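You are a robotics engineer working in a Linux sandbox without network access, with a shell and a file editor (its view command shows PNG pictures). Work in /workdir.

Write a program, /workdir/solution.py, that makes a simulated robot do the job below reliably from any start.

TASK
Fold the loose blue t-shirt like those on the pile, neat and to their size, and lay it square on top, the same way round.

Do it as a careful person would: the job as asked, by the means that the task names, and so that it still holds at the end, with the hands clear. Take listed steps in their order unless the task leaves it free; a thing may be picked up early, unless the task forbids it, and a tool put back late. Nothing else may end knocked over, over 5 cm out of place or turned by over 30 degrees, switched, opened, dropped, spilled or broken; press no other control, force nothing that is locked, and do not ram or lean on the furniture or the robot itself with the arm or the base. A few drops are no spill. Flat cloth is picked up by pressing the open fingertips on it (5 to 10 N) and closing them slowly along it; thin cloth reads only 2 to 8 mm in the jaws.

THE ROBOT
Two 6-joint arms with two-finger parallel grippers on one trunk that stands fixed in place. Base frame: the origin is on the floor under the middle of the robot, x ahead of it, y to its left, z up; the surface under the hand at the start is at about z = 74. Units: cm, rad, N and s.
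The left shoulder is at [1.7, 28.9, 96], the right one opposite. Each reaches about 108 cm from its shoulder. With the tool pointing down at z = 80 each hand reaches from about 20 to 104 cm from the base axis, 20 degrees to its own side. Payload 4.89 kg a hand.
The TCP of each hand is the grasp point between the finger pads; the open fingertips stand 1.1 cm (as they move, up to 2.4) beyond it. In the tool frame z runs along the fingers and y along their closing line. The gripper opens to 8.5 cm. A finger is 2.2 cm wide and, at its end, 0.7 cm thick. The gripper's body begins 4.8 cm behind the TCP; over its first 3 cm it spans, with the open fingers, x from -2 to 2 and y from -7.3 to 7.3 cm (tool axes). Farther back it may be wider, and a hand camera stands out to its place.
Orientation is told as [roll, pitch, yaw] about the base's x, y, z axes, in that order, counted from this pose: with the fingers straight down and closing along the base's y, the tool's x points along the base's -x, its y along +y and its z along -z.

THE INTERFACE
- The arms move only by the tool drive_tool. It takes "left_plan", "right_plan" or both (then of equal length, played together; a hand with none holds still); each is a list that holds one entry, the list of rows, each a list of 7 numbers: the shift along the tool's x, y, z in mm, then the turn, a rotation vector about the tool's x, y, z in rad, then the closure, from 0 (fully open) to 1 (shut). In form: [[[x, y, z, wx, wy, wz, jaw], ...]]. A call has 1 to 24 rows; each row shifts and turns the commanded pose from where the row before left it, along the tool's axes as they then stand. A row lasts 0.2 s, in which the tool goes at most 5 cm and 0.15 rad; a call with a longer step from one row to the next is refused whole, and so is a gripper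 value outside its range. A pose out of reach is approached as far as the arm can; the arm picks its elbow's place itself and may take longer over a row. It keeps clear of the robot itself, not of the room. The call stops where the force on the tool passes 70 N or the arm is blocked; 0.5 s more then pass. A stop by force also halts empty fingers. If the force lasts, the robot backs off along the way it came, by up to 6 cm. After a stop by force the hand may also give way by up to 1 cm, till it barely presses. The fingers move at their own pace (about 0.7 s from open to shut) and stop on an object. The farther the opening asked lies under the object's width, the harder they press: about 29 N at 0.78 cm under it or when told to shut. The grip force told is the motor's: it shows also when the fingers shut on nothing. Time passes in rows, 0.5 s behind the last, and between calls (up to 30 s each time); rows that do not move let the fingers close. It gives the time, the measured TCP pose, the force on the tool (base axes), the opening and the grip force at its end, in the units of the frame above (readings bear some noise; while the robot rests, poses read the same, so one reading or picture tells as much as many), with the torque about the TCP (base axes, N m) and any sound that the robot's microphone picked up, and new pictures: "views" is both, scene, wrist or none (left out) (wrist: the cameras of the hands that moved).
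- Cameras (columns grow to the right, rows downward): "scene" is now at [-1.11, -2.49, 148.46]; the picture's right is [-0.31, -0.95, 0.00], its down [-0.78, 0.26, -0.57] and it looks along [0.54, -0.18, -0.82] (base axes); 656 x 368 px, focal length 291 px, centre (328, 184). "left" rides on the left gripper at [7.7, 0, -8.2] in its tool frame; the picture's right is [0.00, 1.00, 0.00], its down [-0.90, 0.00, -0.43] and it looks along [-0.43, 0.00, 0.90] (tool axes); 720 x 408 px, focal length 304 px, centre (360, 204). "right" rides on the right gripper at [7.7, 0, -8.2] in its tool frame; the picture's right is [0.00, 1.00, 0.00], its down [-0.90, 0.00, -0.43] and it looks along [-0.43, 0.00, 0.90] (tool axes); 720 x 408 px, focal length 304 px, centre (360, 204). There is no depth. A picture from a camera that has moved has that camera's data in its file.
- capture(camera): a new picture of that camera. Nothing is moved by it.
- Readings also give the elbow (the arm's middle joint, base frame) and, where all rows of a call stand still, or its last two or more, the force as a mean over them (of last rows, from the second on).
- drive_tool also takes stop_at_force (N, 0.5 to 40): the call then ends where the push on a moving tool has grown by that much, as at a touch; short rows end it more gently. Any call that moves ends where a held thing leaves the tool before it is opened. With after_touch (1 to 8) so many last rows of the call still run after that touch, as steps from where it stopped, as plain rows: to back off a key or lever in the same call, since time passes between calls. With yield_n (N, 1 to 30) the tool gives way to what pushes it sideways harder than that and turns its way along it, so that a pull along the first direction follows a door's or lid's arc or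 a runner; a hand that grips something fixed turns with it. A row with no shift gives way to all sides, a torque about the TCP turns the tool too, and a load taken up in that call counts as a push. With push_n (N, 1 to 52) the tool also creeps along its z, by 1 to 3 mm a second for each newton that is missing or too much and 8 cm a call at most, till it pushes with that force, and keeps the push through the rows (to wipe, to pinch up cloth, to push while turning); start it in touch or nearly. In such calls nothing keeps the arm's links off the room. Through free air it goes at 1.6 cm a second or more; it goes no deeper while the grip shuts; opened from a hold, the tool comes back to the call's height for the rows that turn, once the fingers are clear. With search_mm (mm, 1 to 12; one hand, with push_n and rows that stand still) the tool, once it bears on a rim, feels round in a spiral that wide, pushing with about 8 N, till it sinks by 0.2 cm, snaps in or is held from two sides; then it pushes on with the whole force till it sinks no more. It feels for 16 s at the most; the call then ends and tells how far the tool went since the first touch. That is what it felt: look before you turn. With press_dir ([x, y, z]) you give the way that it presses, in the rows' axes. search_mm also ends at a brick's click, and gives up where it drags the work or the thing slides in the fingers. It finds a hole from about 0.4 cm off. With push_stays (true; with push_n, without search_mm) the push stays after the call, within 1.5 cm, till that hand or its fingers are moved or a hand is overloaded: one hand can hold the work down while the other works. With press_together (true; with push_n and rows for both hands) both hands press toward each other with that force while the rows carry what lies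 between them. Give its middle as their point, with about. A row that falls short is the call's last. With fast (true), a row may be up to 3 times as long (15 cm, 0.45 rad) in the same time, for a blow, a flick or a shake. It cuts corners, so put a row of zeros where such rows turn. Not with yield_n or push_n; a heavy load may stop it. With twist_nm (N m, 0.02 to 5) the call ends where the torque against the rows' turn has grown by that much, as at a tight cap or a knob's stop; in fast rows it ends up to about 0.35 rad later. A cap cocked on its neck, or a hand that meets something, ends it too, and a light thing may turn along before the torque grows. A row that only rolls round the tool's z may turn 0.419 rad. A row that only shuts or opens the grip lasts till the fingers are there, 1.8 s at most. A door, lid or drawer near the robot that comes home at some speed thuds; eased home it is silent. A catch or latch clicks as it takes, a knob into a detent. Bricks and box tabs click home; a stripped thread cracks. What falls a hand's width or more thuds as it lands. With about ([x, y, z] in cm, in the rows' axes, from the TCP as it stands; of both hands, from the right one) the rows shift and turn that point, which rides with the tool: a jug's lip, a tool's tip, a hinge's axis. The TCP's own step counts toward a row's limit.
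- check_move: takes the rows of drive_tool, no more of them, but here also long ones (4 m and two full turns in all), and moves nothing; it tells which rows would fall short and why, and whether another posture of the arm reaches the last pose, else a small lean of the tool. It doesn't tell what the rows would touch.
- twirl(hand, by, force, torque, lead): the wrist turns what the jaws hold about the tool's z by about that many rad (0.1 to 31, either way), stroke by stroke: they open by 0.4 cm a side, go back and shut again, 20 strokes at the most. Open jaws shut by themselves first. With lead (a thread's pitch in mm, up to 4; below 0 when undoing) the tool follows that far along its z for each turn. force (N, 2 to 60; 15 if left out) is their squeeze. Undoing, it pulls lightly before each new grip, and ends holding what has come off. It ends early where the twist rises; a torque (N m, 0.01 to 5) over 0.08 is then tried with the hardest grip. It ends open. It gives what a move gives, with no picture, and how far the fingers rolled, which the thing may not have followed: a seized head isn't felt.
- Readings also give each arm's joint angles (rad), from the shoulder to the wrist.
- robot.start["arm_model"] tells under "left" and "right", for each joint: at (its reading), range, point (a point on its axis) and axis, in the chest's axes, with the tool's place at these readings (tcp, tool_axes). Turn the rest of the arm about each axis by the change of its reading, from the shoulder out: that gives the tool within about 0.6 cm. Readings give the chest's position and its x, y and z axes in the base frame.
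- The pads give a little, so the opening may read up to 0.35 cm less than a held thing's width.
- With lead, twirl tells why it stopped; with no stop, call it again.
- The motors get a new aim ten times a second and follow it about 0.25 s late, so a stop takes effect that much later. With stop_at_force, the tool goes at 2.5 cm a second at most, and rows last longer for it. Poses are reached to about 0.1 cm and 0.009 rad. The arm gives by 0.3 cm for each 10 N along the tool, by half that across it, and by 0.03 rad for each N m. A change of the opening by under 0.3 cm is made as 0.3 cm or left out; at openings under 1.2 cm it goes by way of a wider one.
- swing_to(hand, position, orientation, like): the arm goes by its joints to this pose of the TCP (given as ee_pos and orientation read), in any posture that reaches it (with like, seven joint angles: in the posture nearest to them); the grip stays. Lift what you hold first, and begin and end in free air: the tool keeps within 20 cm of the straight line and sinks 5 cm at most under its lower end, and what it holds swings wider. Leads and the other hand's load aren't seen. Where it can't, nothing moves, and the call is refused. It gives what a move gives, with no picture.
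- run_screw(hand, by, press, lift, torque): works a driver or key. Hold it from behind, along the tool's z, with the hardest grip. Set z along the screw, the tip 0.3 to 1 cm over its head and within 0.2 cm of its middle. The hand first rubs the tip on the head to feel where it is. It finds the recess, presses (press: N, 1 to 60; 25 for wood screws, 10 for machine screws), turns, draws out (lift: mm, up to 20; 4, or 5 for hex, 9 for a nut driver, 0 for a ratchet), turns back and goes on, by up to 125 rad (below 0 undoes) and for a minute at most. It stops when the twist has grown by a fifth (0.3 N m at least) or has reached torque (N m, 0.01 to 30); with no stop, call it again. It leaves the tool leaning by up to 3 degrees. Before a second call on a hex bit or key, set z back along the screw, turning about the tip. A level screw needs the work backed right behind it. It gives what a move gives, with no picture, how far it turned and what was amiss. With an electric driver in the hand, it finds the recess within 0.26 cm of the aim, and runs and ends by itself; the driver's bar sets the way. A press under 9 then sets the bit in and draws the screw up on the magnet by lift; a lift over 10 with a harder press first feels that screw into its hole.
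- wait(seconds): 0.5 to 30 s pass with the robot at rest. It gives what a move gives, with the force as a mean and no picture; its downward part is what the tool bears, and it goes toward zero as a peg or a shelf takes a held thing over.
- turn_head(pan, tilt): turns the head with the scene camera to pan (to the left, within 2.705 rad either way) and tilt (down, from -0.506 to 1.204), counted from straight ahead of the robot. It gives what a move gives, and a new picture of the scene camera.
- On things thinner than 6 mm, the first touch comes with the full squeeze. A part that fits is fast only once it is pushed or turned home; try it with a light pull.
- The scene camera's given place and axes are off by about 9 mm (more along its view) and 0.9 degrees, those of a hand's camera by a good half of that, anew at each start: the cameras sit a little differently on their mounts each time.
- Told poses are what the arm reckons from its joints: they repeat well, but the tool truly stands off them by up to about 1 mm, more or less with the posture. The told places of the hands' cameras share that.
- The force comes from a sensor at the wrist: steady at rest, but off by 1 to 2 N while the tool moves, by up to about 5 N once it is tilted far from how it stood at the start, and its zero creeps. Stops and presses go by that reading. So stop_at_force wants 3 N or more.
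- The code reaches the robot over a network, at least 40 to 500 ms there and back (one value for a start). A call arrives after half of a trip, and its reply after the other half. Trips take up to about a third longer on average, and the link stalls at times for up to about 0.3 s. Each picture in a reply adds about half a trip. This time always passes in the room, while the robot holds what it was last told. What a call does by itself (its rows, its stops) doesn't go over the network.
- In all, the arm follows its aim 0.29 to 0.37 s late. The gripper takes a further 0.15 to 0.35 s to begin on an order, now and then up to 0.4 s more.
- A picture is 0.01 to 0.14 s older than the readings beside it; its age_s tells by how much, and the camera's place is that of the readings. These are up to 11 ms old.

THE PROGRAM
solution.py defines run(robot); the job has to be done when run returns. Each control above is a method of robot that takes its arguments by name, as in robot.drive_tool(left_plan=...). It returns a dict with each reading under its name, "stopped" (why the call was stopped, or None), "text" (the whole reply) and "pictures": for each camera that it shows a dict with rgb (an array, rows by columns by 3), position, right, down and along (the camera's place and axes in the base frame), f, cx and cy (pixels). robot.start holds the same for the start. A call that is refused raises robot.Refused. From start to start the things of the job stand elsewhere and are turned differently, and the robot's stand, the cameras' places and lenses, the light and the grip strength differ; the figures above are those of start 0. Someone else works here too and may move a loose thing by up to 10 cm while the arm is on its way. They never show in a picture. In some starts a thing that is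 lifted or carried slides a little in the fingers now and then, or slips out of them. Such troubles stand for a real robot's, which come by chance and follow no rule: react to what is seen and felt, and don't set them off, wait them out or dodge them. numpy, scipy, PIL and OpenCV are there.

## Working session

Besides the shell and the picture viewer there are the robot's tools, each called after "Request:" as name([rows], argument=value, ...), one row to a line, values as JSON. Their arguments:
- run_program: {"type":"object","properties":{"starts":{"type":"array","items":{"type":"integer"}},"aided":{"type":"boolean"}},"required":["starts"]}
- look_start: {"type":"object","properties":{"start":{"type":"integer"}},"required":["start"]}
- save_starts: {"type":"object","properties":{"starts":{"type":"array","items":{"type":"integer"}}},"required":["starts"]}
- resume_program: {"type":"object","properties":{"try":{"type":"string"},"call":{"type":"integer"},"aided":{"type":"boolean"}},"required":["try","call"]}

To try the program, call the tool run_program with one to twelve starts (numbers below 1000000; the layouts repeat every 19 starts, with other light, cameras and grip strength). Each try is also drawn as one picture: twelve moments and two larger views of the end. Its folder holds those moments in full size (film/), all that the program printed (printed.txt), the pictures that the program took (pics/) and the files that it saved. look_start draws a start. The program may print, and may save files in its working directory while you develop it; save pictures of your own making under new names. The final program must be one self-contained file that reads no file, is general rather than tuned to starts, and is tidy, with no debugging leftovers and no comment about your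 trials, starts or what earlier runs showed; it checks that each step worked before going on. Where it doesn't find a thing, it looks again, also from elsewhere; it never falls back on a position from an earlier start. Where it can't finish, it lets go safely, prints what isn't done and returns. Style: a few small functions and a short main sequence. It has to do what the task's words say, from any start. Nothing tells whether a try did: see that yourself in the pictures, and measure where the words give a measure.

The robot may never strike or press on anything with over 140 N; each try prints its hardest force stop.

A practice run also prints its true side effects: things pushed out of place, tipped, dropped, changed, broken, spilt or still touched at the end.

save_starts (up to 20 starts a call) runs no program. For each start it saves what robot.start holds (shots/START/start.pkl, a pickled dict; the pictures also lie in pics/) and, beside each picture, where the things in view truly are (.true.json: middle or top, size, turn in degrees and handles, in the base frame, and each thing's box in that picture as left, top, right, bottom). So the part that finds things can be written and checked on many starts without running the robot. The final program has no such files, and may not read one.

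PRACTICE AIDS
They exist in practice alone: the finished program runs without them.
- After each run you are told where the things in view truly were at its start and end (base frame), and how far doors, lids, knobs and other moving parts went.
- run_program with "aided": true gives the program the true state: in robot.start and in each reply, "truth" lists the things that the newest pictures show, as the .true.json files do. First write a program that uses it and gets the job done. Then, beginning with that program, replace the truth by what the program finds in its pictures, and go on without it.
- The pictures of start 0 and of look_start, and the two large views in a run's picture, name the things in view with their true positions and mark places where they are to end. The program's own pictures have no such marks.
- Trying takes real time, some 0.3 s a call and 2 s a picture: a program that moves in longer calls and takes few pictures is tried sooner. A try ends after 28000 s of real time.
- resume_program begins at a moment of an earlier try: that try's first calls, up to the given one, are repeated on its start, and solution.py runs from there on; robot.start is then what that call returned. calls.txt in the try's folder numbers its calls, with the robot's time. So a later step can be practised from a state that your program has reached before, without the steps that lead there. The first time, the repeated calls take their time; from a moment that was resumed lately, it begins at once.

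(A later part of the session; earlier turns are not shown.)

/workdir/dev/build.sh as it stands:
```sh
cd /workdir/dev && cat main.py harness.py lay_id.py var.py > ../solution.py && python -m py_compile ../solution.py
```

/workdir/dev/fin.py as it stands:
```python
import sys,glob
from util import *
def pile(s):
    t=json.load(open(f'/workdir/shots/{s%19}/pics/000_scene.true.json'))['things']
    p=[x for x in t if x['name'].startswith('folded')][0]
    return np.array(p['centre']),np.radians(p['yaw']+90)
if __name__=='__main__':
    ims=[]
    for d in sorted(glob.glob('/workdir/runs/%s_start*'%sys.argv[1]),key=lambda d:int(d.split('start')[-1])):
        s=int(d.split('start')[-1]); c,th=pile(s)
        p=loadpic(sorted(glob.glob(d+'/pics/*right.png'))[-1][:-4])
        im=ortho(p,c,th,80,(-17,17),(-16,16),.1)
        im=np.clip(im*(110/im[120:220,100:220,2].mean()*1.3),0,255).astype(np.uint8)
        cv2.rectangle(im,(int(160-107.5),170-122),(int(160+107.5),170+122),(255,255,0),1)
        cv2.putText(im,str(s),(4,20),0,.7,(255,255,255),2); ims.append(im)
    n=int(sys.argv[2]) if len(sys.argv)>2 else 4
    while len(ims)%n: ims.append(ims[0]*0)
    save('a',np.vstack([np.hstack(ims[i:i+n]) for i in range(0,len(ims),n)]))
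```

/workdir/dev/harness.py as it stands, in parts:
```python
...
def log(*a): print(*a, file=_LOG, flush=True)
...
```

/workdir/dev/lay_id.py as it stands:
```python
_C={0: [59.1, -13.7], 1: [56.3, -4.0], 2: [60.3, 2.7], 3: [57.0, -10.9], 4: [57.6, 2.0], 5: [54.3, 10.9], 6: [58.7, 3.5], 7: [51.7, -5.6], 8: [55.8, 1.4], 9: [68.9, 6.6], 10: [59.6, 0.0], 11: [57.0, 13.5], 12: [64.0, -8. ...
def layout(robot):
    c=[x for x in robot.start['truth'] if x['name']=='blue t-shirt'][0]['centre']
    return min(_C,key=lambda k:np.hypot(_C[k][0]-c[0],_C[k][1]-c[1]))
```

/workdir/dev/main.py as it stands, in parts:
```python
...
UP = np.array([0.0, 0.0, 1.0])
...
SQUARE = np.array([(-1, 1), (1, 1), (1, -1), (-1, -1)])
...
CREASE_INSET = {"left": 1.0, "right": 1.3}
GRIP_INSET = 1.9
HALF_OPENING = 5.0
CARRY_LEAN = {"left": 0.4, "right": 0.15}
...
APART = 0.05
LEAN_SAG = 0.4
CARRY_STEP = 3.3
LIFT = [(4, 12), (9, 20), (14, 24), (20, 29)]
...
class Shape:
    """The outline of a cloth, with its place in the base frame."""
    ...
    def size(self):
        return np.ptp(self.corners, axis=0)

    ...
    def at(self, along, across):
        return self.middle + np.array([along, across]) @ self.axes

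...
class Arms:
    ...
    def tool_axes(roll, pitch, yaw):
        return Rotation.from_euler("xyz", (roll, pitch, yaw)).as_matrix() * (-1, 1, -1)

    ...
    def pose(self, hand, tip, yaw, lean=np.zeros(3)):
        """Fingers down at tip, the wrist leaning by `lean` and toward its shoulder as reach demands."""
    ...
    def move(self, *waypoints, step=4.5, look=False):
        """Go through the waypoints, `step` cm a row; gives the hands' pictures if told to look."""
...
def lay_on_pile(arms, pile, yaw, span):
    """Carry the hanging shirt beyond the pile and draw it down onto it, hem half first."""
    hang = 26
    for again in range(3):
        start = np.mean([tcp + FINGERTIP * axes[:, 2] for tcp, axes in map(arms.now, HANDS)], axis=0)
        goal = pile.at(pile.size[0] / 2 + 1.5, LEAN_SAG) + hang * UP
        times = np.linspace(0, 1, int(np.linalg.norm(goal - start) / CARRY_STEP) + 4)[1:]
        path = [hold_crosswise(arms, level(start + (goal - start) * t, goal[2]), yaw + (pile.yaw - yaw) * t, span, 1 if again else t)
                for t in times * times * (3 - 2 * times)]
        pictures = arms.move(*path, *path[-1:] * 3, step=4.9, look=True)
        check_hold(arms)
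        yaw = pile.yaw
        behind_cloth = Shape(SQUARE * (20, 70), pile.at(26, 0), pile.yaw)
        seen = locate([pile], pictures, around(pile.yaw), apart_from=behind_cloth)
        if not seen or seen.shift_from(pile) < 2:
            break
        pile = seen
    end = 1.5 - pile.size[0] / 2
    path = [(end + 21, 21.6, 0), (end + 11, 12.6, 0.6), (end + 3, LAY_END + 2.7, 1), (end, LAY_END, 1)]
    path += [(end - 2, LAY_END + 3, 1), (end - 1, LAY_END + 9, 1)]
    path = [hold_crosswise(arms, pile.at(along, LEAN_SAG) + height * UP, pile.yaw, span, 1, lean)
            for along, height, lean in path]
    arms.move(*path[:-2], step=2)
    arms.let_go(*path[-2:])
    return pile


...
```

Request:
run_program(starts=[266,269,271,273,274,277,278,279,280,281,283,284], aided=true)

```text
start 266: the program ran to its end; ended at 110 s after 31 calls; force stops 0; side effects: none; picture: runs/014_start266/film.png
truly, at the start (base frame, cm): blue t-shirt middle [59.1, -13.7, 74.2], its own corners (two of the hem, then the upper outer ends) [[30.8, 0.8, 74.2], [35.9, -35.3, 74.3], [75.5, -39.1, 74.3], [67.8, 15.3, 74.3]], the middle of its top edge [81.3, -10.5, 74.2], 100% lying open; folded blue t-shirt middle [46.0, -52.5, 77.1], turned -66.0 degrees; folded blue t-shirt middle [46.8, -51.6, 75.0], turned -69.0 degrees; puncture caddy middle [49.0, 38.5, 75.5], turned -90.0 degrees
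truly, at the end (base frame, cm): blue t-shirt middle [45.0, -53.3, 79.6], its own corners (two of the hem, then the upper outer ends) [[52.6, -47.1, 79.0], [58.3, -56.6, 78.9], [48.6, -48.3, 80.7], [49.8, -51.9, 78.7]], the middle of its top edge [55.9, -48.7, 78.3], 27% lying open; folded blue t-shirt middle [46.0, -52.5, 77.1], turned -66.0 degrees; folded blue t-shirt middle [46.8, -51.6, 75.0], turned -69.0 degrees
Done: the shirt lies folded on the pile, its edges within 0.8 cm of the pile's.

start 269: the program ran to its end; ended at 98 s after 31 calls; force stops 0; side effects: none; picture: runs/014_start269/film.png
truly, at the start (base frame, cm): blue t-shirt middle [57.0, -10.9, 74.2], its own corners (two of the hem, then the upper outer ends) [[28.8, 3.7, 74.2], [33.7, -32.4, 74.3], [73.2, -36.4, 74.3], [65.9, 18.0, 74.3]], the middle of its top edge [79.2, -7.9, 74.2], 100% lying open; folded blue t-shirt middle [52.7, -49.5, 77.1], turned -89.0 degrees; folded blue t-shirt middle [53.5, -49.0, 75.0], turned -92.0 degrees
truly, at the end (base frame, cm): blue t-shirt middle [51.6, -49.5, 79.7], its own corners (two of the hem, then the upper outer ends) [[59.9, -48.2, 80.5], [62.8, -56.5, 78.7], [57.1, -45.9, 81.5], [56.6, -49.7, 79.9]], the middle of its top edge [63.4, -50.2, 78.4], 26% lying open; folded blue t-shirt middle [52.7, -49.5, 77.1], turned -89.0 degrees; folded blue t-shirt middle [53.5, -49.0, 75.0], turned -92.0 degrees
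Done: the shirt lies folded on the pile, its edges within 0.9 cm of the pile's.

start 271: the program ran to its end; ended at 108 s after 31 calls; force stops 0; side effects: none; picture: runs/014_start271/film.png
truly, at the start (base frame, cm): blue t-shirt middle [54.3, 10.9, 74.2], its own corners (two of the hem, then the upper outer ends) [[28.6, 29.5, 74.2], [28.1, -7.0, 74.3], [66.6, -16.7, 74.3], [67.4, 38.1, 74.3]], the middle of its top edge [76.7, 10.6, 74.2], 100% lying open; folded blue t-shirt middle [50.5, -39.5, 77.1], turned -65.0 degrees; caddy leaflet middle [78.9, 70.0, 87.3], turned -90.0 degrees; folded blue t-shirt middle [51.2, -38.7, 75.0], turned -67.0 degrees; puncture caddy middle [44.0, 58.5, 75.5], turned -90.0 degrees; glue tube middle [55.5, 76.0, 78.0], turned -90.0 degrees
truly, at the end (base frame, cm): blue t-shirt middle [49.5, -39.9, 79.6], its own corners (two of the hem, then the upper outer ends) [[57.4, -31.7, 78.6], [60.5, -42.3, 79.5], [53.8, -37.9, 78.8], [55.4, -41.9, 80.5]], the middle of its top edge [60.1, -34.5, 78.3], 27% lying open; folded blue t-shirt middle [50.5, -39.5, 77.1], turned -65.0 degrees; folded blue t-shirt middle [51.2, -38.7, 75.0], turned -67.0 degrees
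Done: the shirt lies folded on the pile, its edges within 0.7 cm of the pile's.

start 273: the program ran to its end; ended at 120 s after 31 calls; force stops 0; side effects: none; picture: runs/014_start273/film.png
truly, at the start (base frame, cm): blue t-shirt middle [51.7, -5.6, 74.2], its own corners (two of the hem, then the upper outer ends) [[24.5, 10.7, 74.2], [27.1, -25.7, 74.3], [66.4, -32.1, 74.3], [62.3, 22.7, 74.3]], the middle of its top edge [74.0, -4.0, 74.2], 100% lying open; folded blue t-shirt middle [43.2, -47.0, 77.1], turned -94.0 degrees; folded blue t-shirt middle [44.1, -47.0, 75.0], turned -96.0 degrees; puncture caddy middle [44.0, 48.5, 75.5], turned -90.0 degrees; caddy leaflet middle [78.9, 60.0, 87.3], turned -90.0 degrees
truly, at the end (base frame, cm): blue t-shirt middle [42.0, -47.0, 79.6], its own corners (two of the hem, then the upper outer ends) [[52.3, -43.7, 79.8], [52.8, -54.8, 79.1], [48.2, -44.9, 80.3], [45.4, -48.9, 79.3]], the middle of its top edge [53.9, -48.2, 78.6], 27% lying open; folded blue t-shirt middle [43.2, -47.0, 77.1], turned -94.0 degrees; folded blue t-shirt middle [44.1, -47.0, 75.0], turned -96.0 degrees
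Done: the shirt lies folded on the pile, its edges within 0.8 cm of the pile's.

start 274: the program ran to its end; ended at 105 s after 31 calls; force stops 0; side effects: none; picture: runs/014_start274/film.png
truly, at the start (base frame, cm): blue t-shirt middle [55.8, 1.4, 74.2], its own corners (two of the hem, then the upper outer ends) [[28.3, 17.2, 74.2], [31.6, -19.1, 74.3], [70.9, -24.8, 74.3], [65.9, 29.9, 74.3]], the middle of its top edge [78.1, 3.4, 74.2], 100% lying open; folded blue t-shirt middle [52.6, -43.3, 77.1], turned -116.0 degrees; folded blue t-shirt middle [53.6, -42.9, 75.0], turned -119.0 degrees; caddy leaflet middle [78.9, 65.0, 87.3], turned -90.0 degrees; puncture caddy middle [44.0, 53.5, 75.5], turned -90.0 degrees; glue tube middle [55.5, 71.0, 78.0], turned -90.0 degrees
truly, at the end (base frame, cm): blue t-shirt middle [51.9, -43.0, 79.5], its own corners (two of the hem, then the upper outer ends) [[63.1, -44.6, 79.4], [58.5, -54.9, 78.5], [55.6, -45.6, 78.9], [54.5, -49.0, 80.6]], the middle of its top edge [62.6, -48.0, 78.7], 28% lying open; folded blue t-shirt middle [52.6, -43.3, 77.1], turned -116.0 degrees; folded blue t-shirt middle [53.6, -42.9, 75.0], turned -119.0 degrees
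Done: the shirt lies folded on the pile, its edges within 0.6 cm of the pile's.

start 277: the program ran to its end; ended at 127 s after 31 calls; force stops 0; side effects: none; picture: runs/014_start277/film.png
truly, at the start (base frame, cm): blue t-shirt middle [57.0, 13.5, 74.2], its own corners (two of the hem, then the upper outer ends) [[28.3, 27.0, 74.2], [34.5, -9.0, 74.3], [74.2, -11.4, 74.3], [64.8, 42.7, 74.3]], the middle of its top edge [79.1, 17.3, 74.2], 100% lying open; folded blue t-shirt middle [59.4, -35.8, 77.1], turned -110.0 degrees; puncture caddy middle [49.0, 58.5, 75.5], turned -90.0 degrees; folded blue t-shirt middle [60.4, -35.6, 75.0], turned -113.0 degrees
truly, at the end (base frame, cm): blue t-shirt middle [58.4, -35.5, 79.5], its own corners (two of the hem, then the upper outer ends) [[71.2, -34.7, 79.0], [66.2, -45.7, 79.0], [63.1, -37.4, 78.9], [59.9, -41.3, 79.6]], the middle of its top edge [69.7, -39.7, 78.8], 27% lying open; folded blue t-shirt middle [59.4, -35.8, 77.1], turned -110.0 degrees; folded blue t-shirt middle [60.4, -35.6, 75.0], turned -113.0 degrees
Done: the shirt lies folded on the pile, its edges within 0.9 cm of the pile's.

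start 278: the program ran to its end; ended at 109 s after 31 calls; force stops 0; side effects: none; picture: runs/014_start278/film.png
truly, at the start (base frame, cm): blue t-shirt middle [64.0, -8.1, 74.2], its own corners (two of the hem, then the upper outer ends) [[37.8, 9.8, 74.2], [38.3, -26.7, 74.3], [77.1, -35.3, 74.3], [76.3, 19.6, 74.3]], the middle of its top edge [86.4, -7.7, 74.2], 100% lying open; folded blue t-shirt middle [48.4, -60.1, 77.1], turned -76.0 degrees; folded blue t-shirt middle [49.4, -58.9, 75.0], turned -78.0 degrees; puncture caddy middle [49.0, 38.5, 75.5], turned -90.0 degrees
truly, at the end (base frame, cm): blue t-shirt middle [47.3, -60.3, 79.5], its own corners (two of the hem, then the upper outer ends) [[56.5, -54.8, 79.2], [59.8, -65.7, 79.2], [52.0, -56.0, 80.6], [52.6, -62.0, 79.1]], the middle of its top edge [58.8, -57.3, 78.9], 28% lying open; folded blue t-shirt middle [48.3, -60.2, 77.1], turned -76.0 degrees; folded blue t-shirt middle [49.4, -58.9, 75.0], turned -78.0 degrees
Done: the shirt lies folded on the pile, its edges within 1.1 cm of the pile's.

start 279: the program ran to its end; ended at 109 s after 32 calls; force stops 0; side effects: none; picture: runs/014_start279/film.png
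truly, at the start (base frame, cm): blue t-shirt middle [60.3, -1.2, 74.2], its own corners (two of the hem, then the upper outer ends) [[29.7, 7.2, 74.2], [42.1, -27.1, 74.3], [81.6, -22.7, 74.3], [63.0, 28.9, 74.3]], the middle of its top edge [81.4, 6.4, 74.2], 100% lying open; folded blue t-shirt middle [49.0, -50.9, 77.1], turned -107.0 degrees; folded blue t-shirt middle [50.0, -50.9, 75.0], turned -110.0 degrees
truly, at the end (base frame, cm): blue t-shirt middle [47.9, -50.8, 79.6], its own corners (two of the hem, then the upper outer ends) [[57.8, -49.9, 79.6], [54.5, -61.0, 78.8], [55.2, -49.0, 80.2], [51.1, -54.1, 79.5]], the middle of its top edge [58.9, -55.5, 78.3], 28% lying open; folded blue t-shirt middle [49.0, -50.9, 77.1], turned -107.0 degrees; folded blue t-shirt middle [50.0, -50.9, 75.0], turned -110.0 degrees
Done: the shirt lies folded on the pile, its edges within 1.3 cm of the pile's.

start 280: the program ran to its end; ended at 111 s after 31 calls; force stops 0; side effects: none; picture: runs/014_start280/film.png
truly, at the start (base frame, cm): blue t-shirt middle [66.7, 9.5, 74.2], its own corners (two of the hem, then the upper outer ends) [[41.4, 28.6, 74.2], [40.1, -7.8, 74.3], [78.4, -18.4, 74.3], [80.3, 36.4, 74.3]], the middle of its top edge [89.1, 8.7, 74.2], 100% lying open; puncture caddy middle [54.0, 58.5, 75.5], turned -90.0 degrees; folded blue t-shirt middle [58.3, -40.6, 77.1], turned -85.0 degrees; folded blue t-shirt middle [59.5, -39.8, 75.0], turned -87.0 degrees; glue tube middle [65.5, 76.0, 78.0], turned -90.0 degrees; patch tin middle [57.5, 76.0, 76.8], turned -90.0 degrees; caddy leaflet middle [88.9, 70.0, 87.3], turned -90.0 degrees
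truly, at the end (base frame, cm): blue t-shirt middle [57.1, -40.9, 79.7], its own corners (two of the hem, then the upper outer ends) [[66.7, -37.0, 79.3], [67.8, -47.3, 79.2], [62.5, -41.2, 79.7], [61.9, -42.0, 80.6]], the middle of its top edge [68.7, -39.7, 78.3], 27% lying open; folded blue t-shirt middle [58.3, -40.6, 77.1], turned -85.0 degrees; folded blue t-shirt middle [59.5, -39.8, 75.0], turned -87.0 degrees
Done: the shirt lies folded on the pile, its edges within 1.0 cm of the pile's.

start 281: the program ran to its end; ended at 109 s after 31 calls; force stops 0; side effects: none; picture: runs/014_start281/film.png
truly, at the start (base frame, cm): blue t-shirt middle [60.3, 0.5, 74.2], its own corners (two of the hem, then the upper outer ends) [[29.2, 6.8, 74.2], [43.8, -26.6, 74.3], [82.9, -19.7, 74.3], [61.0, 30.7, 74.3]], the middle of its top edge [80.9, 9.4, 74.2], 100% lying open; folded blue t-shirt middle [38.7, -48.5, 77.1], turned -88.0 degrees; folded blue t-shirt middle [39.6, -48.0, 75.0], turned -91.0 degrees; puncture caddy middle [44.0, 48.5, 75.5], turned -90.0 degrees
truly, at the end (base frame, cm): blue t-shirt middle [37.4, -48.7, 79.5], its own corners (two of the hem, then the upper outer ends) [[48.2, -43.2, 79.0], [48.3, -56.4, 78.7], [42.0, -47.8, 78.6], [41.5, -50.8, 80.0]], the middle of its top edge [49.1, -48.6, 78.3], 27% lying open; folded blue t-shirt middle [38.7, -48.5, 77.1], turned -88.0 degrees; folded blue t-shirt middle [39.6, -48.0, 75.0], turned -91.0 degrees
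Done: the shirt lies folded on the pile, its edges within 1.1 cm of the pile's.

start 283: the program ran to its end; ended at 102 s after 31 calls; force stops 0; side effects: none; picture: runs/014_start283/film.png
truly, at the start (base frame, cm): blue t-shirt middle [50.6, -1.8, 74.2], its own corners (two of the hem, then the upper outer ends) [[23.1, 14.0, 74.2], [26.4, -22.3, 74.3], [65.7, -28.0, 74.3], [60.7, 26.7, 74.3]], the middle of its top edge [72.9, 0.2, 74.2], 100% lying open; puncture caddy middle [44.0, 48.5, 75.5], turned -90.0 degrees; folded blue t-shirt middle [45.3, -53.2, 77.1], turned -78.0 degrees; folded blue t-shirt middle [46.3, -51.9, 75.0], turned -80.0 degrees
truly, at the end (base frame, cm): blue t-shirt middle [44.2, -53.7, 79.6], its own corners (two of the hem, then the upper outer ends) [[54.0, -48.0, 78.8], [55.3, -58.2, 78.7], [49.9, -50.6, 80.2], [48.2, -53.3, 79.8]], the middle of its top edge [55.3, -51.3, 78.4], 26% lying open; folded blue t-shirt middle [45.3, -53.1, 77.1], turned -78.0 degrees; folded blue t-shirt middle [46.3, -51.9, 75.0], turned -80.0 degrees
Done: the shirt lies folded on the pile, its edges within 0.8 cm of the pile's.

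start 284: the program ran to its end; ended at 114 s after 31 calls; force stops 0; side effects: none; picture: runs/014_start284/film.png
truly, at the start (base frame, cm): blue t-shirt middle [56.8, 2.5, 74.2], its own corners (two of the hem, then the upper outer ends) [[31.3, 21.3, 74.2], [30.4, -15.2, 74.3], [68.9, -25.2, 74.3], [70.1, 29.6, 74.3]], the middle of its top edge [79.2, 2.0, 74.2], 100% lying open; puncture caddy middle [44.0, 48.5, 75.5], turned -90.0 degrees; folded blue t-shirt middle [47.3, -50.4, 77.1], turned -96.0 degrees; folded blue t-shirt middle [48.2, -50.7, 75.0], turned -99.0 degrees
truly, at the end (base frame, cm): blue t-shirt middle [46.1, -50.2, 79.6], its own corners (two of the hem, then the upper outer ends) [[56.1, -48.7, 79.5], [55.3, -59.2, 79.8], [51.2, -50.7, 78.6], [50.2, -55.2, 79.8]], the middle of its top edge [57.5, -51.7, 78.4], 27% lying open; folded blue t-shirt middle [47.3, -50.4, 77.1], turned -96.0 degrees; folded blue t-shirt middle [48.2, -50.7, 75.0], turned -99.0 degrees
Done: the shirt lies folded on the pile, its edges within 1.1 cm of the pile's.
```

```bash
cd /workdir/dev; python stats.py 014
```

```text
266/0  3.0 5.0 |strip 18.9 |hem 8,2 10,-9 neck 10.6,-0.6 top 82.3 far -11.5 9.7 =21.2 |w 52/32 28/48 76/72>72/68 |u -12.2 12.0 v -11.9 10.1 wf 19.2
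269/3  3.7 5.8 |strip 19.1 |hem 7,1 10,-7 neck 10.7,-1.0 top 82.0 far -11.9 9.4 =21.3 |w 44/39 53/44 81/76>76/76 |u -12.2 11.9 v -12.4 10.3 wf 19.5
271/5  3.0 5.8 |strip 19.0 |hem 10,4 8,-7 neck 10.8,0.5 top 81.9 far -10.6 10.9 =21.4 |w 43/49 49/49 76/79>73/79 |u -12.3 11.9 v -11.3 10.8 wf 19.6
273/7  3.7 5.0 |strip 19.4 |hem 9,4 10,-7 neck 10.8,-0.5 top 82.2 far -11.3 9.9 =21.2 |w 53/53 45/45 85/80>85/80 |u -12.4 11.8 v -11.9 10.5 wf 19.4
274/8  3.0 5.0 |strip 19.2 |hem 10,3 10,-8 neck 11.0,0.2 top 81.5 far -10.8 11.2 =22.0 |w 56/56 56/60 88/81>75/81 |u -11.8 12.1 v -11.6 11.0 wf 19.5
277/11 3.7 5.8 |strip 19.1 |hem 11,5 10,-7 neck 11.0,-0.1 top 81.5 far -11.0 9.5 =20.5 |w 36/51 44/51 76/76>72/76 |u -12.0 12.0 v -11.4 10.4 wf 19.5
278/12 3.7 5.0 |strip 19.2 |hem 9,3 10,-8 neck 10.8,0.2 top 82.7 far -10.7 11.3 =22.0 |w 51/47 44/44 68/76>68/76 |u -12.4 11.9 v -11.6 11.3 wf 18.6
279/13 3.0 5.8 |strip 19.4 |hem 8,4 8,-8 neck 10.8,-1.5 top 81.9 far -12.4 9.8 =22.2 |w 53/55 43/48 72/79>67/77 |u -12.8 11.9 v -12.7 11.2 wf 20.3
280/14 3.7 5.0 |strip 19.1 |hem 9,3 9,-8 neck 10.4,-0.0 top 82.2 far -11.4 9.4 =20.8 |w 41/48 44/44 71/71>71/71 |u -12.2 11.5 v -11.5 10.2 wf 19.4
281/15 3.0 5.8 |strip 19.8 |hem 10,5 9,-8 neck 10.4,-0.5 top 81.7 far -11.7 9.9 =21.6 |w 28/40 40/40 68/76>68/72 |u -12.6 11.6 v -11.3 11.0 wf 20.0
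283/17 3.0 5.0 |strip 18.7 |hem 10,3 9,-7 neck 10.2,-0.2 top 82.1 far -11.5 9.7 =21.2 |w 52/52 52/52 76/76>76/76 |u -12.3 11.6 v -11.8 10.5 wf 19.3
284/18 3.7 5.8 |strip 19.0 |hem 9,3 9,-8 neck 10.3,-0.2 top 82.3 far -11.2 10.1 =21.3 |w 39/45 45/51 72/72>69/69 |u -12.5 11.5 v -11.6 10.7 wf 19.9
```

View /workdir/my/a.png

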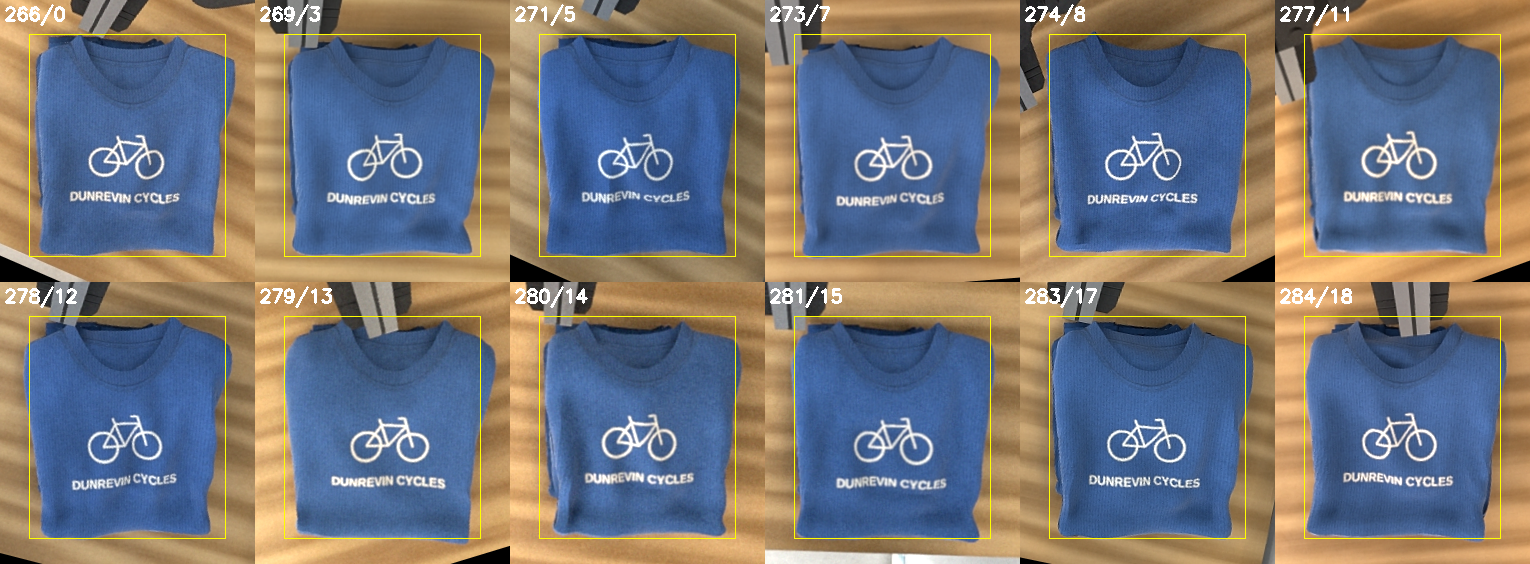

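```bash
cd /workdir/dev; cat > var.py <<'EOF'
def variant(robot):
    global fold_and_stack
    def fold_and_stack(arms):
        c=np.array([46.0,-52.5,79.]); th=np.radians(24); P=Shape(SQUARE*11,c,th)
        arms.move({'right':arms.pose('right',np.array([40,-66,110.]),0)})
        # low side view from the left
        for tip,yaw,pitch in ((P.at(0,24)+4*UP,th-np.pi/2,-0.55),(P.at(14,22)+4*UP,th-np.pi/2-.5,-0.55),(P.at(-14,21)+4*UP,th-np.pi/2+.5,-0.55)):
            arms.move({'left':(tip,arms.tool_axes(0,pitch,yaw))},look=True)
EOF
sh build.sh
```

```text
(no output)
```

Request:
resume_program(try="014_start266", call=31, aided=true)

```text
start 266: the program ran to its end; ended at 122 s after 6 calls; force stops 0; side effects: none; picture: runs/015_start266/film.png
truly, at the start (base frame, cm): blue t-shirt middle [59.1, -13.7, 74.2], its own corners (two of the hem, then the upper outer ends) [[30.8, 0.8, 74.2], [35.9, -35.3, 74.3], [75.5, -39.1, 74.3], [67.8, 15.3, 74.3]], the middle of its top edge [81.3, -10.5, 74.2], 100% lying open; folded blue t-shirt middle [46.0, -52.5, 77.1], turned -66.0 degrees; folded blue t-shirt middle [46.8, -51.6, 75.0], turned -69.0 degrees; puncture caddy middle [49.0, 38.5, 75.5], turned -90.0 degrees
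truly, at the end (base frame, cm): blue t-shirt middle [45.0, -53.3, 79.6], its own corners (two of the hem, then the upper outer ends) [[52.6, -47.1, 79.0], [58.3, -56.6, 78.9], [48.6, -48.3, 80.7], [49.8, -51.9, 78.7]], the middle of its top edge [55.9, -48.7, 78.3], 27% lying open; folded blue t-shirt middle [46.0, -52.5, 77.1], turned -66.0 degrees; folded blue t-shirt middle [46.8, -51.6, 75.0], turned -69.0 degrees
Not done: a hand could not reach its place.
The hands are not clear: a hand could not reach its place.
```

```bash
cd /workdir/dev; cut -c1-260 ../runs/015_start266/log.txt | grep -v TRUE; ls ../runs/015_start266/pics | tail -5
```

```text
1 t=112.2/2  l p[ 48.    5.1 106.3] o[-0.  0. -0.] F[1. 0. 0.] w0.00 | r p[ 40.  -66.  112.4] o[0. 0. 0.] F[-0.  1. -0.] w0.00
2 t=115.8/5  l p[ 36.3 -30.5  83. ] o[ 0.   -0.55 -1.15] F[ 1.  2. -2.] w0.00 | r p[ 40.  -66.  112.4] o[0. 0. 0.] F[0. 0. 0.] w0.00
3 t=117.5/6  l p[ 49.8 -26.7  82.9] o[-0.   -0.55 -1.65] F[-0.  2. -2.] w0.00 | r p[ 40.  -66.  112.4] o[0. 0. 0.] F[0. 0. 0.] w0.00
4 t=119.5/8  l p[ 32.9 -34.9  83. ] o[ 0.01 -0.55 -0.98] F[ 2.  1. -2.] w0.00 | r p[ 40.  -66.  112.4] o[ 0.  0. -0.] F[ 0.  0. -0.] w0.00
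    > left hand out of reach, approached as far as the arm can: row 6 (row 6: the arm would meet the other arm; short by 2.2 cm and 0.07 rad)
5 t=121.1/9  l p[ 32.9 -34.9  83. ] o[ 0.01 -0.55 -0.98] F[ 2.  1. -2.] w2.48 | r p[ 40.  -66.  112.4] o[ 0.  0. -0.] F[-0.  0.  0.] w2.48
6 t=122.3/10  l p[ 32.9 -35.   86.5] o[ 0.01 -0.55 -0.98] F[ 0.  1. -2.] w2.48 | r p[ 39.9 -66.  116.9] o[ 0.  0. -0.] F[-0.  0. -1.] w2.48
    > left hand out of reach, approached as far as the arm can: row 2 (row 2: the arm would meet the other arm; short by 1.0 cm and 0.0 rad)
048_left.png
050_left.json
050_left.png
051_left.json
051_left.png
```

```bash
cd /workdir/dev; python - <<'EOF'
import cv2,glob,numpy as np
fs=sorted(glob.glob('/workdir/runs/015_start266/pics/*left.png'))[-3:]
ims=[cv2.imread(f)[40:330,130:590] for f in fs[:2]]
cv2.imwrite('/workdir/my/a.png',cv2.resize(np.hstack(ims),None,fx=1.7,fy=1.7,interpolation=cv2.INTER_CUBIC)[::-1,::-1])
EOF
```

```text
(no output)
```

View /workdir/my/a.png

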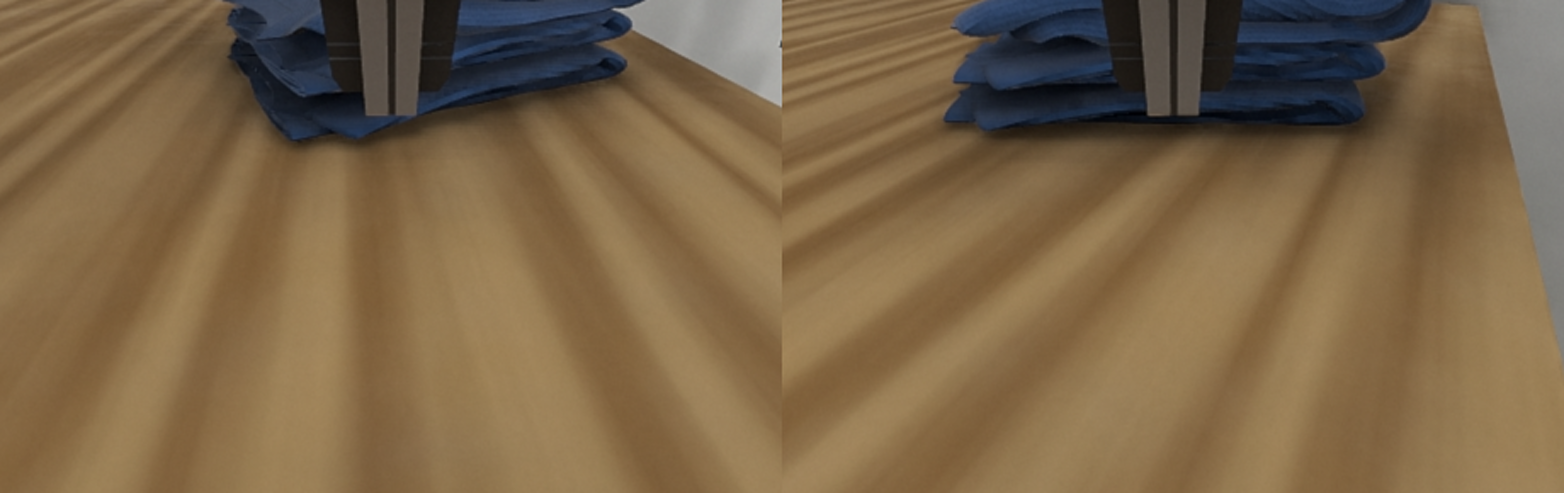

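```bash
cd /workdir/dev; cat > var.py <<'EOF'
def variant(robot):
    global fold_and_stack
    def fold_and_stack(arms):
        c=np.array([46.0,-52.5,79.]); th=np.radians(24); P=Shape(SQUARE*11,c,th)
        def views():
            arms.opening['left']=8.5
            arms.move({'right':arms.pose('right',np.array([50,-68,110.]),0)})
            for tip,yaw,pitch in ((P.at(3,20)+1*UP,th-np.pi/2,-0.8),(P.at(17,15)+1*UP,th-np.pi/2-.7,-0.75)):
                arms.move({'left':(tip,arms.tool_axes(0,pitch,yaw))},look=True)
            arms.move({'left':arms.pose('left',np.array([48,0,105.]),0)})
        views()
        arms.opening['right']=4
        for u,v in ((-9.5,-6),(-9.5,0),(-9.5,6),(5,5),(5,-5)):
            arms.move({'right':arms.pose('right',P.at(u,v)+6*UP,th)})
            arms.move({'right':arms.pose('right',P.at(u,v)+.6*UP,th)},step=1)
            arms.move({'right':arms.pose('right',P.at(u,v)+6*UP,th)},look=True)
        views()
EOF
sh build.sh
```

```text
(no output)
```

Request:
resume_program(try="014_start266", call=31, aided=true)

```text
start 266: the program ran to its end; ended at 157 s after 23 calls; force stops 0; side effects: none; picture: runs/016_start266/film.png
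truly, at the start (base frame, cm): blue t-shirt middle [59.1, -13.7, 74.2], its own corners (two of the hem, then the upper outer ends) [[30.8, 0.8, 74.2], [35.9, -35.3, 74.3], [75.5, -39.1, 74.3], [67.8, 15.3, 74.3]], the middle of its top edge [81.3, -10.5, 74.2], 100% lying open; folded blue t-shirt middle [46.0, -52.5, 77.1], turned -66.0 degrees; folded blue t-shirt middle [46.8, -51.6, 75.0], turned -69.0 degrees; puncture caddy middle [49.0, 38.5, 75.5], turned -90.0 degrees
truly, at the end (base frame, cm): blue t-shirt middle [45.0, -53.3, 79.4], its own corners (two of the hem, then the upper outer ends) [[52.7, -47.0, 78.9], [58.5, -56.5, 78.7], [48.6, -48.3, 80.2], [49.7, -51.9, 78.6]], the middle of its top edge [56.1, -48.5, 78.3], 28% lying open; folded blue t-shirt middle [46.0, -52.5, 77.1], turned -66.0 degrees; folded blue t-shirt middle [46.8, -51.6, 75.0], turned -69.0 degrees
```

```bash
cd /workdir/dev; cut -c1-200 ../runs/016_start266/log.txt | grep -v "TRUE pile" | sed -E 's/l p.*\| r/r/' ; python - <<'EOF'
import cv2,glob,numpy as np
fs=sorted(glob.glob('/workdir/runs/016_start266/pics/*left.png'))[-4:]
ims=[cv2.resize(cv2.imread(f)[190:408,160:560],None,fx=1.9,fy=1.9,interpolation=cv2.INTER_CUBIC)[::-1,::-1] for f in fs]
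cv2.imwrite('/workdir/my/a.png',np.clip(np.vstack([np.hstack(ims[:2]),np.hstack(ims[2:])])*1.5,0,255).astype(np.uint8))
EOF
```

```text
1 t=112.9/2  r p[ 50.1 -68.  112.4] o[0. 0. 0.] F[-0.  0. -0.] w0.00
2 t=115.8/4  r p[ 50.  -68.  112.4] o[0. 0. 0.] F[0. 0. 0.] w0.00
    TRUE shirt mid [ 55.68 -50.22] yaw 81.9 top 82.3
3 t=117.8/6  r p[ 50.1 -67.9 112.4] o[0. 0. 0.] F[-0.  0.  0.] w0.00
    TRUE shirt mid [ 55.68 -50.22] yaw 81.9 top 82.3
4 t=121.6/8  r p[ 50.1 -68.  112.4] o[0. 0. 0.] F[-0.  1. -0.] w0.00
5 t=124.7/9  r p[ 39.7 -62.   87.4] o[0.   0.   0.42] F[-0.  0.  0.] w4.00
6 t=126.6/15  r p[ 39.8 -61.9  82. ] o[-0.    0.    0.42] F[-0.  0.  0.] w4.00
7 t=127.8/21  r p[ 39.8 -61.8  87.4] o[-0.   -0.    0.42] F[-0.  0. -0.] w4.00
    TRUE shirt mid [ 55.68 -50.22] yaw 81.9 top 82.3
8 t=129.0/22  r p[ 37.4 -56.4  87.5] o[-0.01  0.    0.42] F[-0.  0. -0.] w4.00
9 t=130.9/26  r p[ 37.2 -56.4  81.9] o[0.01 0.   0.42] F[-0.  0.  0.] w4.00
10 t=132.1/32  r p[ 37.3 -56.3  87.4] o[-0.01 -0.    0.41] F[-0.  1. -0.] w4.00
    TRUE shirt mid [ 55.68 -50.22] yaw 81.9 top 82.2
11 t=133.3/32  r p[ 34.8 -50.8  87.5] o[-0.    0.    0.42] F[-0.  0.  0.] w4.00
12 t=135.2/37  r p[ 34.9 -50.9  82. ] o[0.   0.   0.42] F[-0.  0.  0.] w4.00
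13 t=136.4/43  r p[ 34.9 -50.9  87.4] o[0.   0.   0.42] F[-0.  1. -0.] w4.00
    TRUE shirt mid [ 55.68 -50.22] yaw 81.9 top 82.2
14 t=138.0/44  r p[ 48.5 -45.9  87.4] o[ 0.   -0.01  0.42] F[-0.  0. -0.] w4.00
15 t=139.9/49  r p[ 48.5 -46.   82.1] o[-0.    0.    0.42] F[0. 0. 1.] w4.00
16 t=141.1/55  r p[ 48.5 -45.8  87.4] o[ 0.   -0.01  0.42] F[-0.  1.  0.] w4.00
    TRUE shirt mid [ 55.73 -50.17] yaw 80.4 top 82.2
17 t=142.5/56  r p[ 52.6 -55.1  87.4] o[0.   0.01 0.42] F[-1.  0. -0.] w4.00
18 t=144.4/60  r p[ 52.6 -55.1  82.1] o[-0.   -0.    0.42] F[-0.  0.  2.] w4.00
19 t=145.6/65  r p[ 52.6 -55.   87.4] o[-0.01 -0.    0.42] F[-0.  1. -0.] w4.00
    TRUE shirt mid [ 55.86 -50.07] yaw 81.3 top 82.1
20 t=148.0/66  r p[ 50.1 -68.1 112.3] o[ 0.  0. -0.] F[ 0.  0. -1.] w4.00
21 t=150.8/68  r p[ 50.1 -68.1 112.3] o[ 0.  0. -0.] F[0. 1. 0.] w4.00
    TRUE shirt mid [ 55.86 -50.07] yaw 81.3 top 82.1
22 t=153.0/70  r p[ 50.1 -68.1 112.3] o[ 0.  0. -0.] F[-0.  0.  0.] w4.00
    TRUE shirt mid [ 55.86 -50.07] yaw 81.3 top 82.1
23 t=156.7/71  r p[ 50.1 -68.1 112.3] o[ 0.  0. -0.] F[ 0.  1. -0.] w4.00
```

View /workdir/my/a.png

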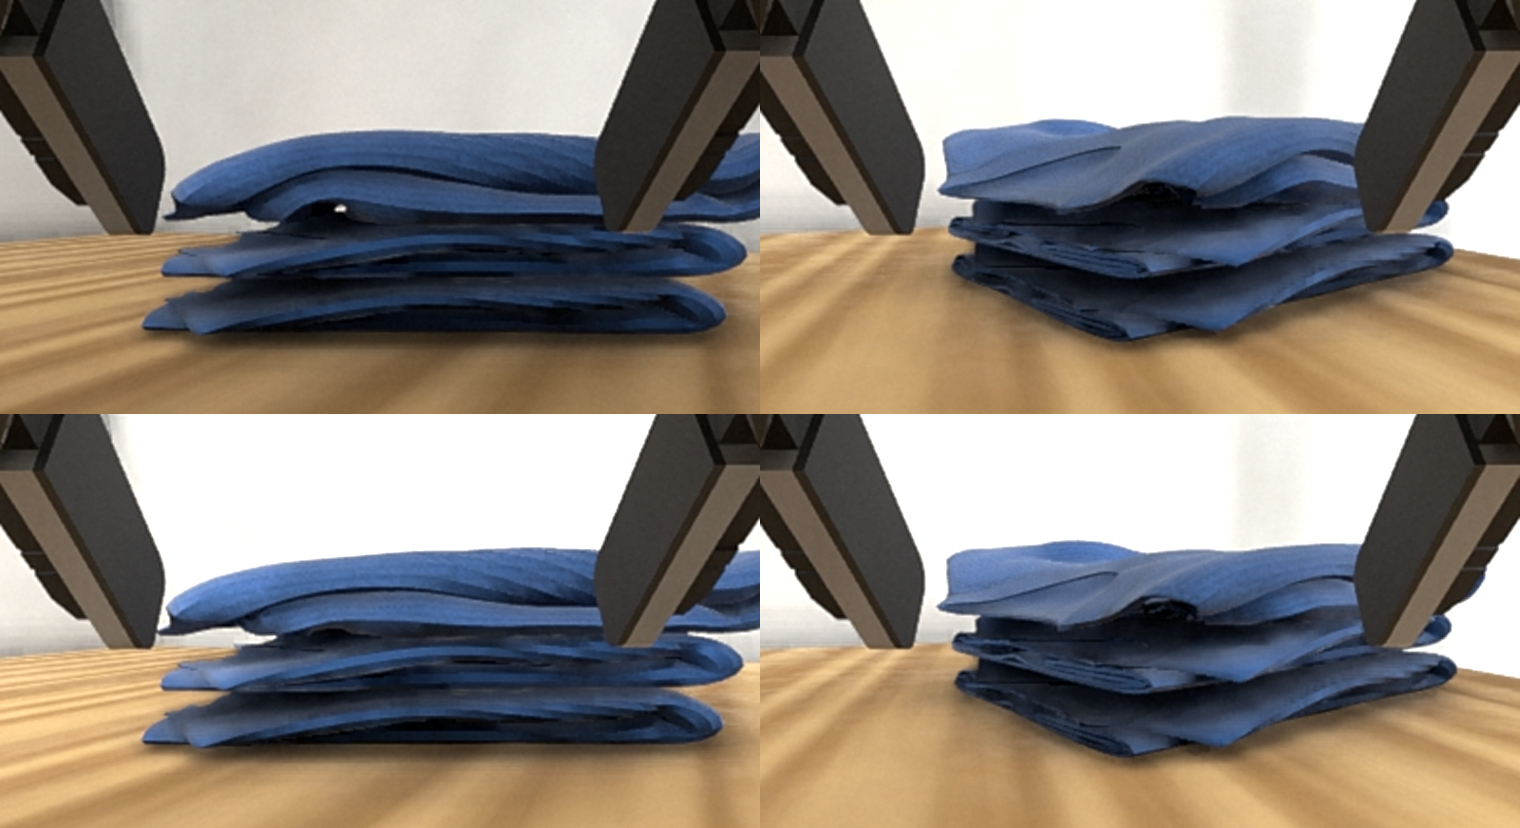

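```bash
cd /workdir/dev; python - <<'EOF'
s=open('main.py').read()
def rep(a,b):
    global s
    assert s.count(a)==1,(a,s.count(a))
    s=s.replace(a,b)
rep("GRIP_INSET = 1.9\nHALF_OPENING = 5.0","GRIP_INSET = 3.0\nHALF_OPENING = 5.3\nFAR = 0")
rep("goal = pile.at(pile.size[0] / 2 + 1.5, LEAN_SAG)","goal = pile.at(pile.size[0] / 2 + 1.5 + FAR, 1.0)")
rep('''    end = 1.5 - pile.size[0] / 2
    path = [(end + 21, 21.6, 0), (end + 11, 12.6, 0.6),''','''    end = 1.7 - pile.size[0] / 2
    path = [(end + 21 + FAR, 21.6, 0), (end + 11 + FAR / 2, 12.6, 0.6),''')
rep("pile.at(along, LEAN_SAG)","pile.at(along, 1.0 - 0.7 * lean)")
rep("LEAN_SAG = 0.4\n","")
open('main.py','w').write(s)
EOF
cat > var.py <<'EOF'
def variant(robot):
    global FAR
    order=[0,1,2,4,6,8,9,10,11,14,16,17]; i=order.index(layout(robot))
    FAR=(1.5,3.0,4.5)[i%3]
    log('VAR',FAR)
EOF
sh build.sh; python fake.py "FAR=4.5" | grep -v '^[0-9]* $' | cut -c1-200; python -c "print([285+k for k in [0,1,2,4,6,8,9,10,11,14,16,17]])"
```

```text
8 wall 8.1 lay_on_pile@[ 65 -56 104]
min {'wrists': 13.0, 'upper': 17.4, 'fore': 16.8, 'wall': 8.1, 'cam': 6.8, 'back': 10.5, 'reach': -0.0, 'elbow': 2.8, 'roll': 4.3}
[285, 286, 287, 289, 291, 293, 294, 295, 296, 299, 301, 302]
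```

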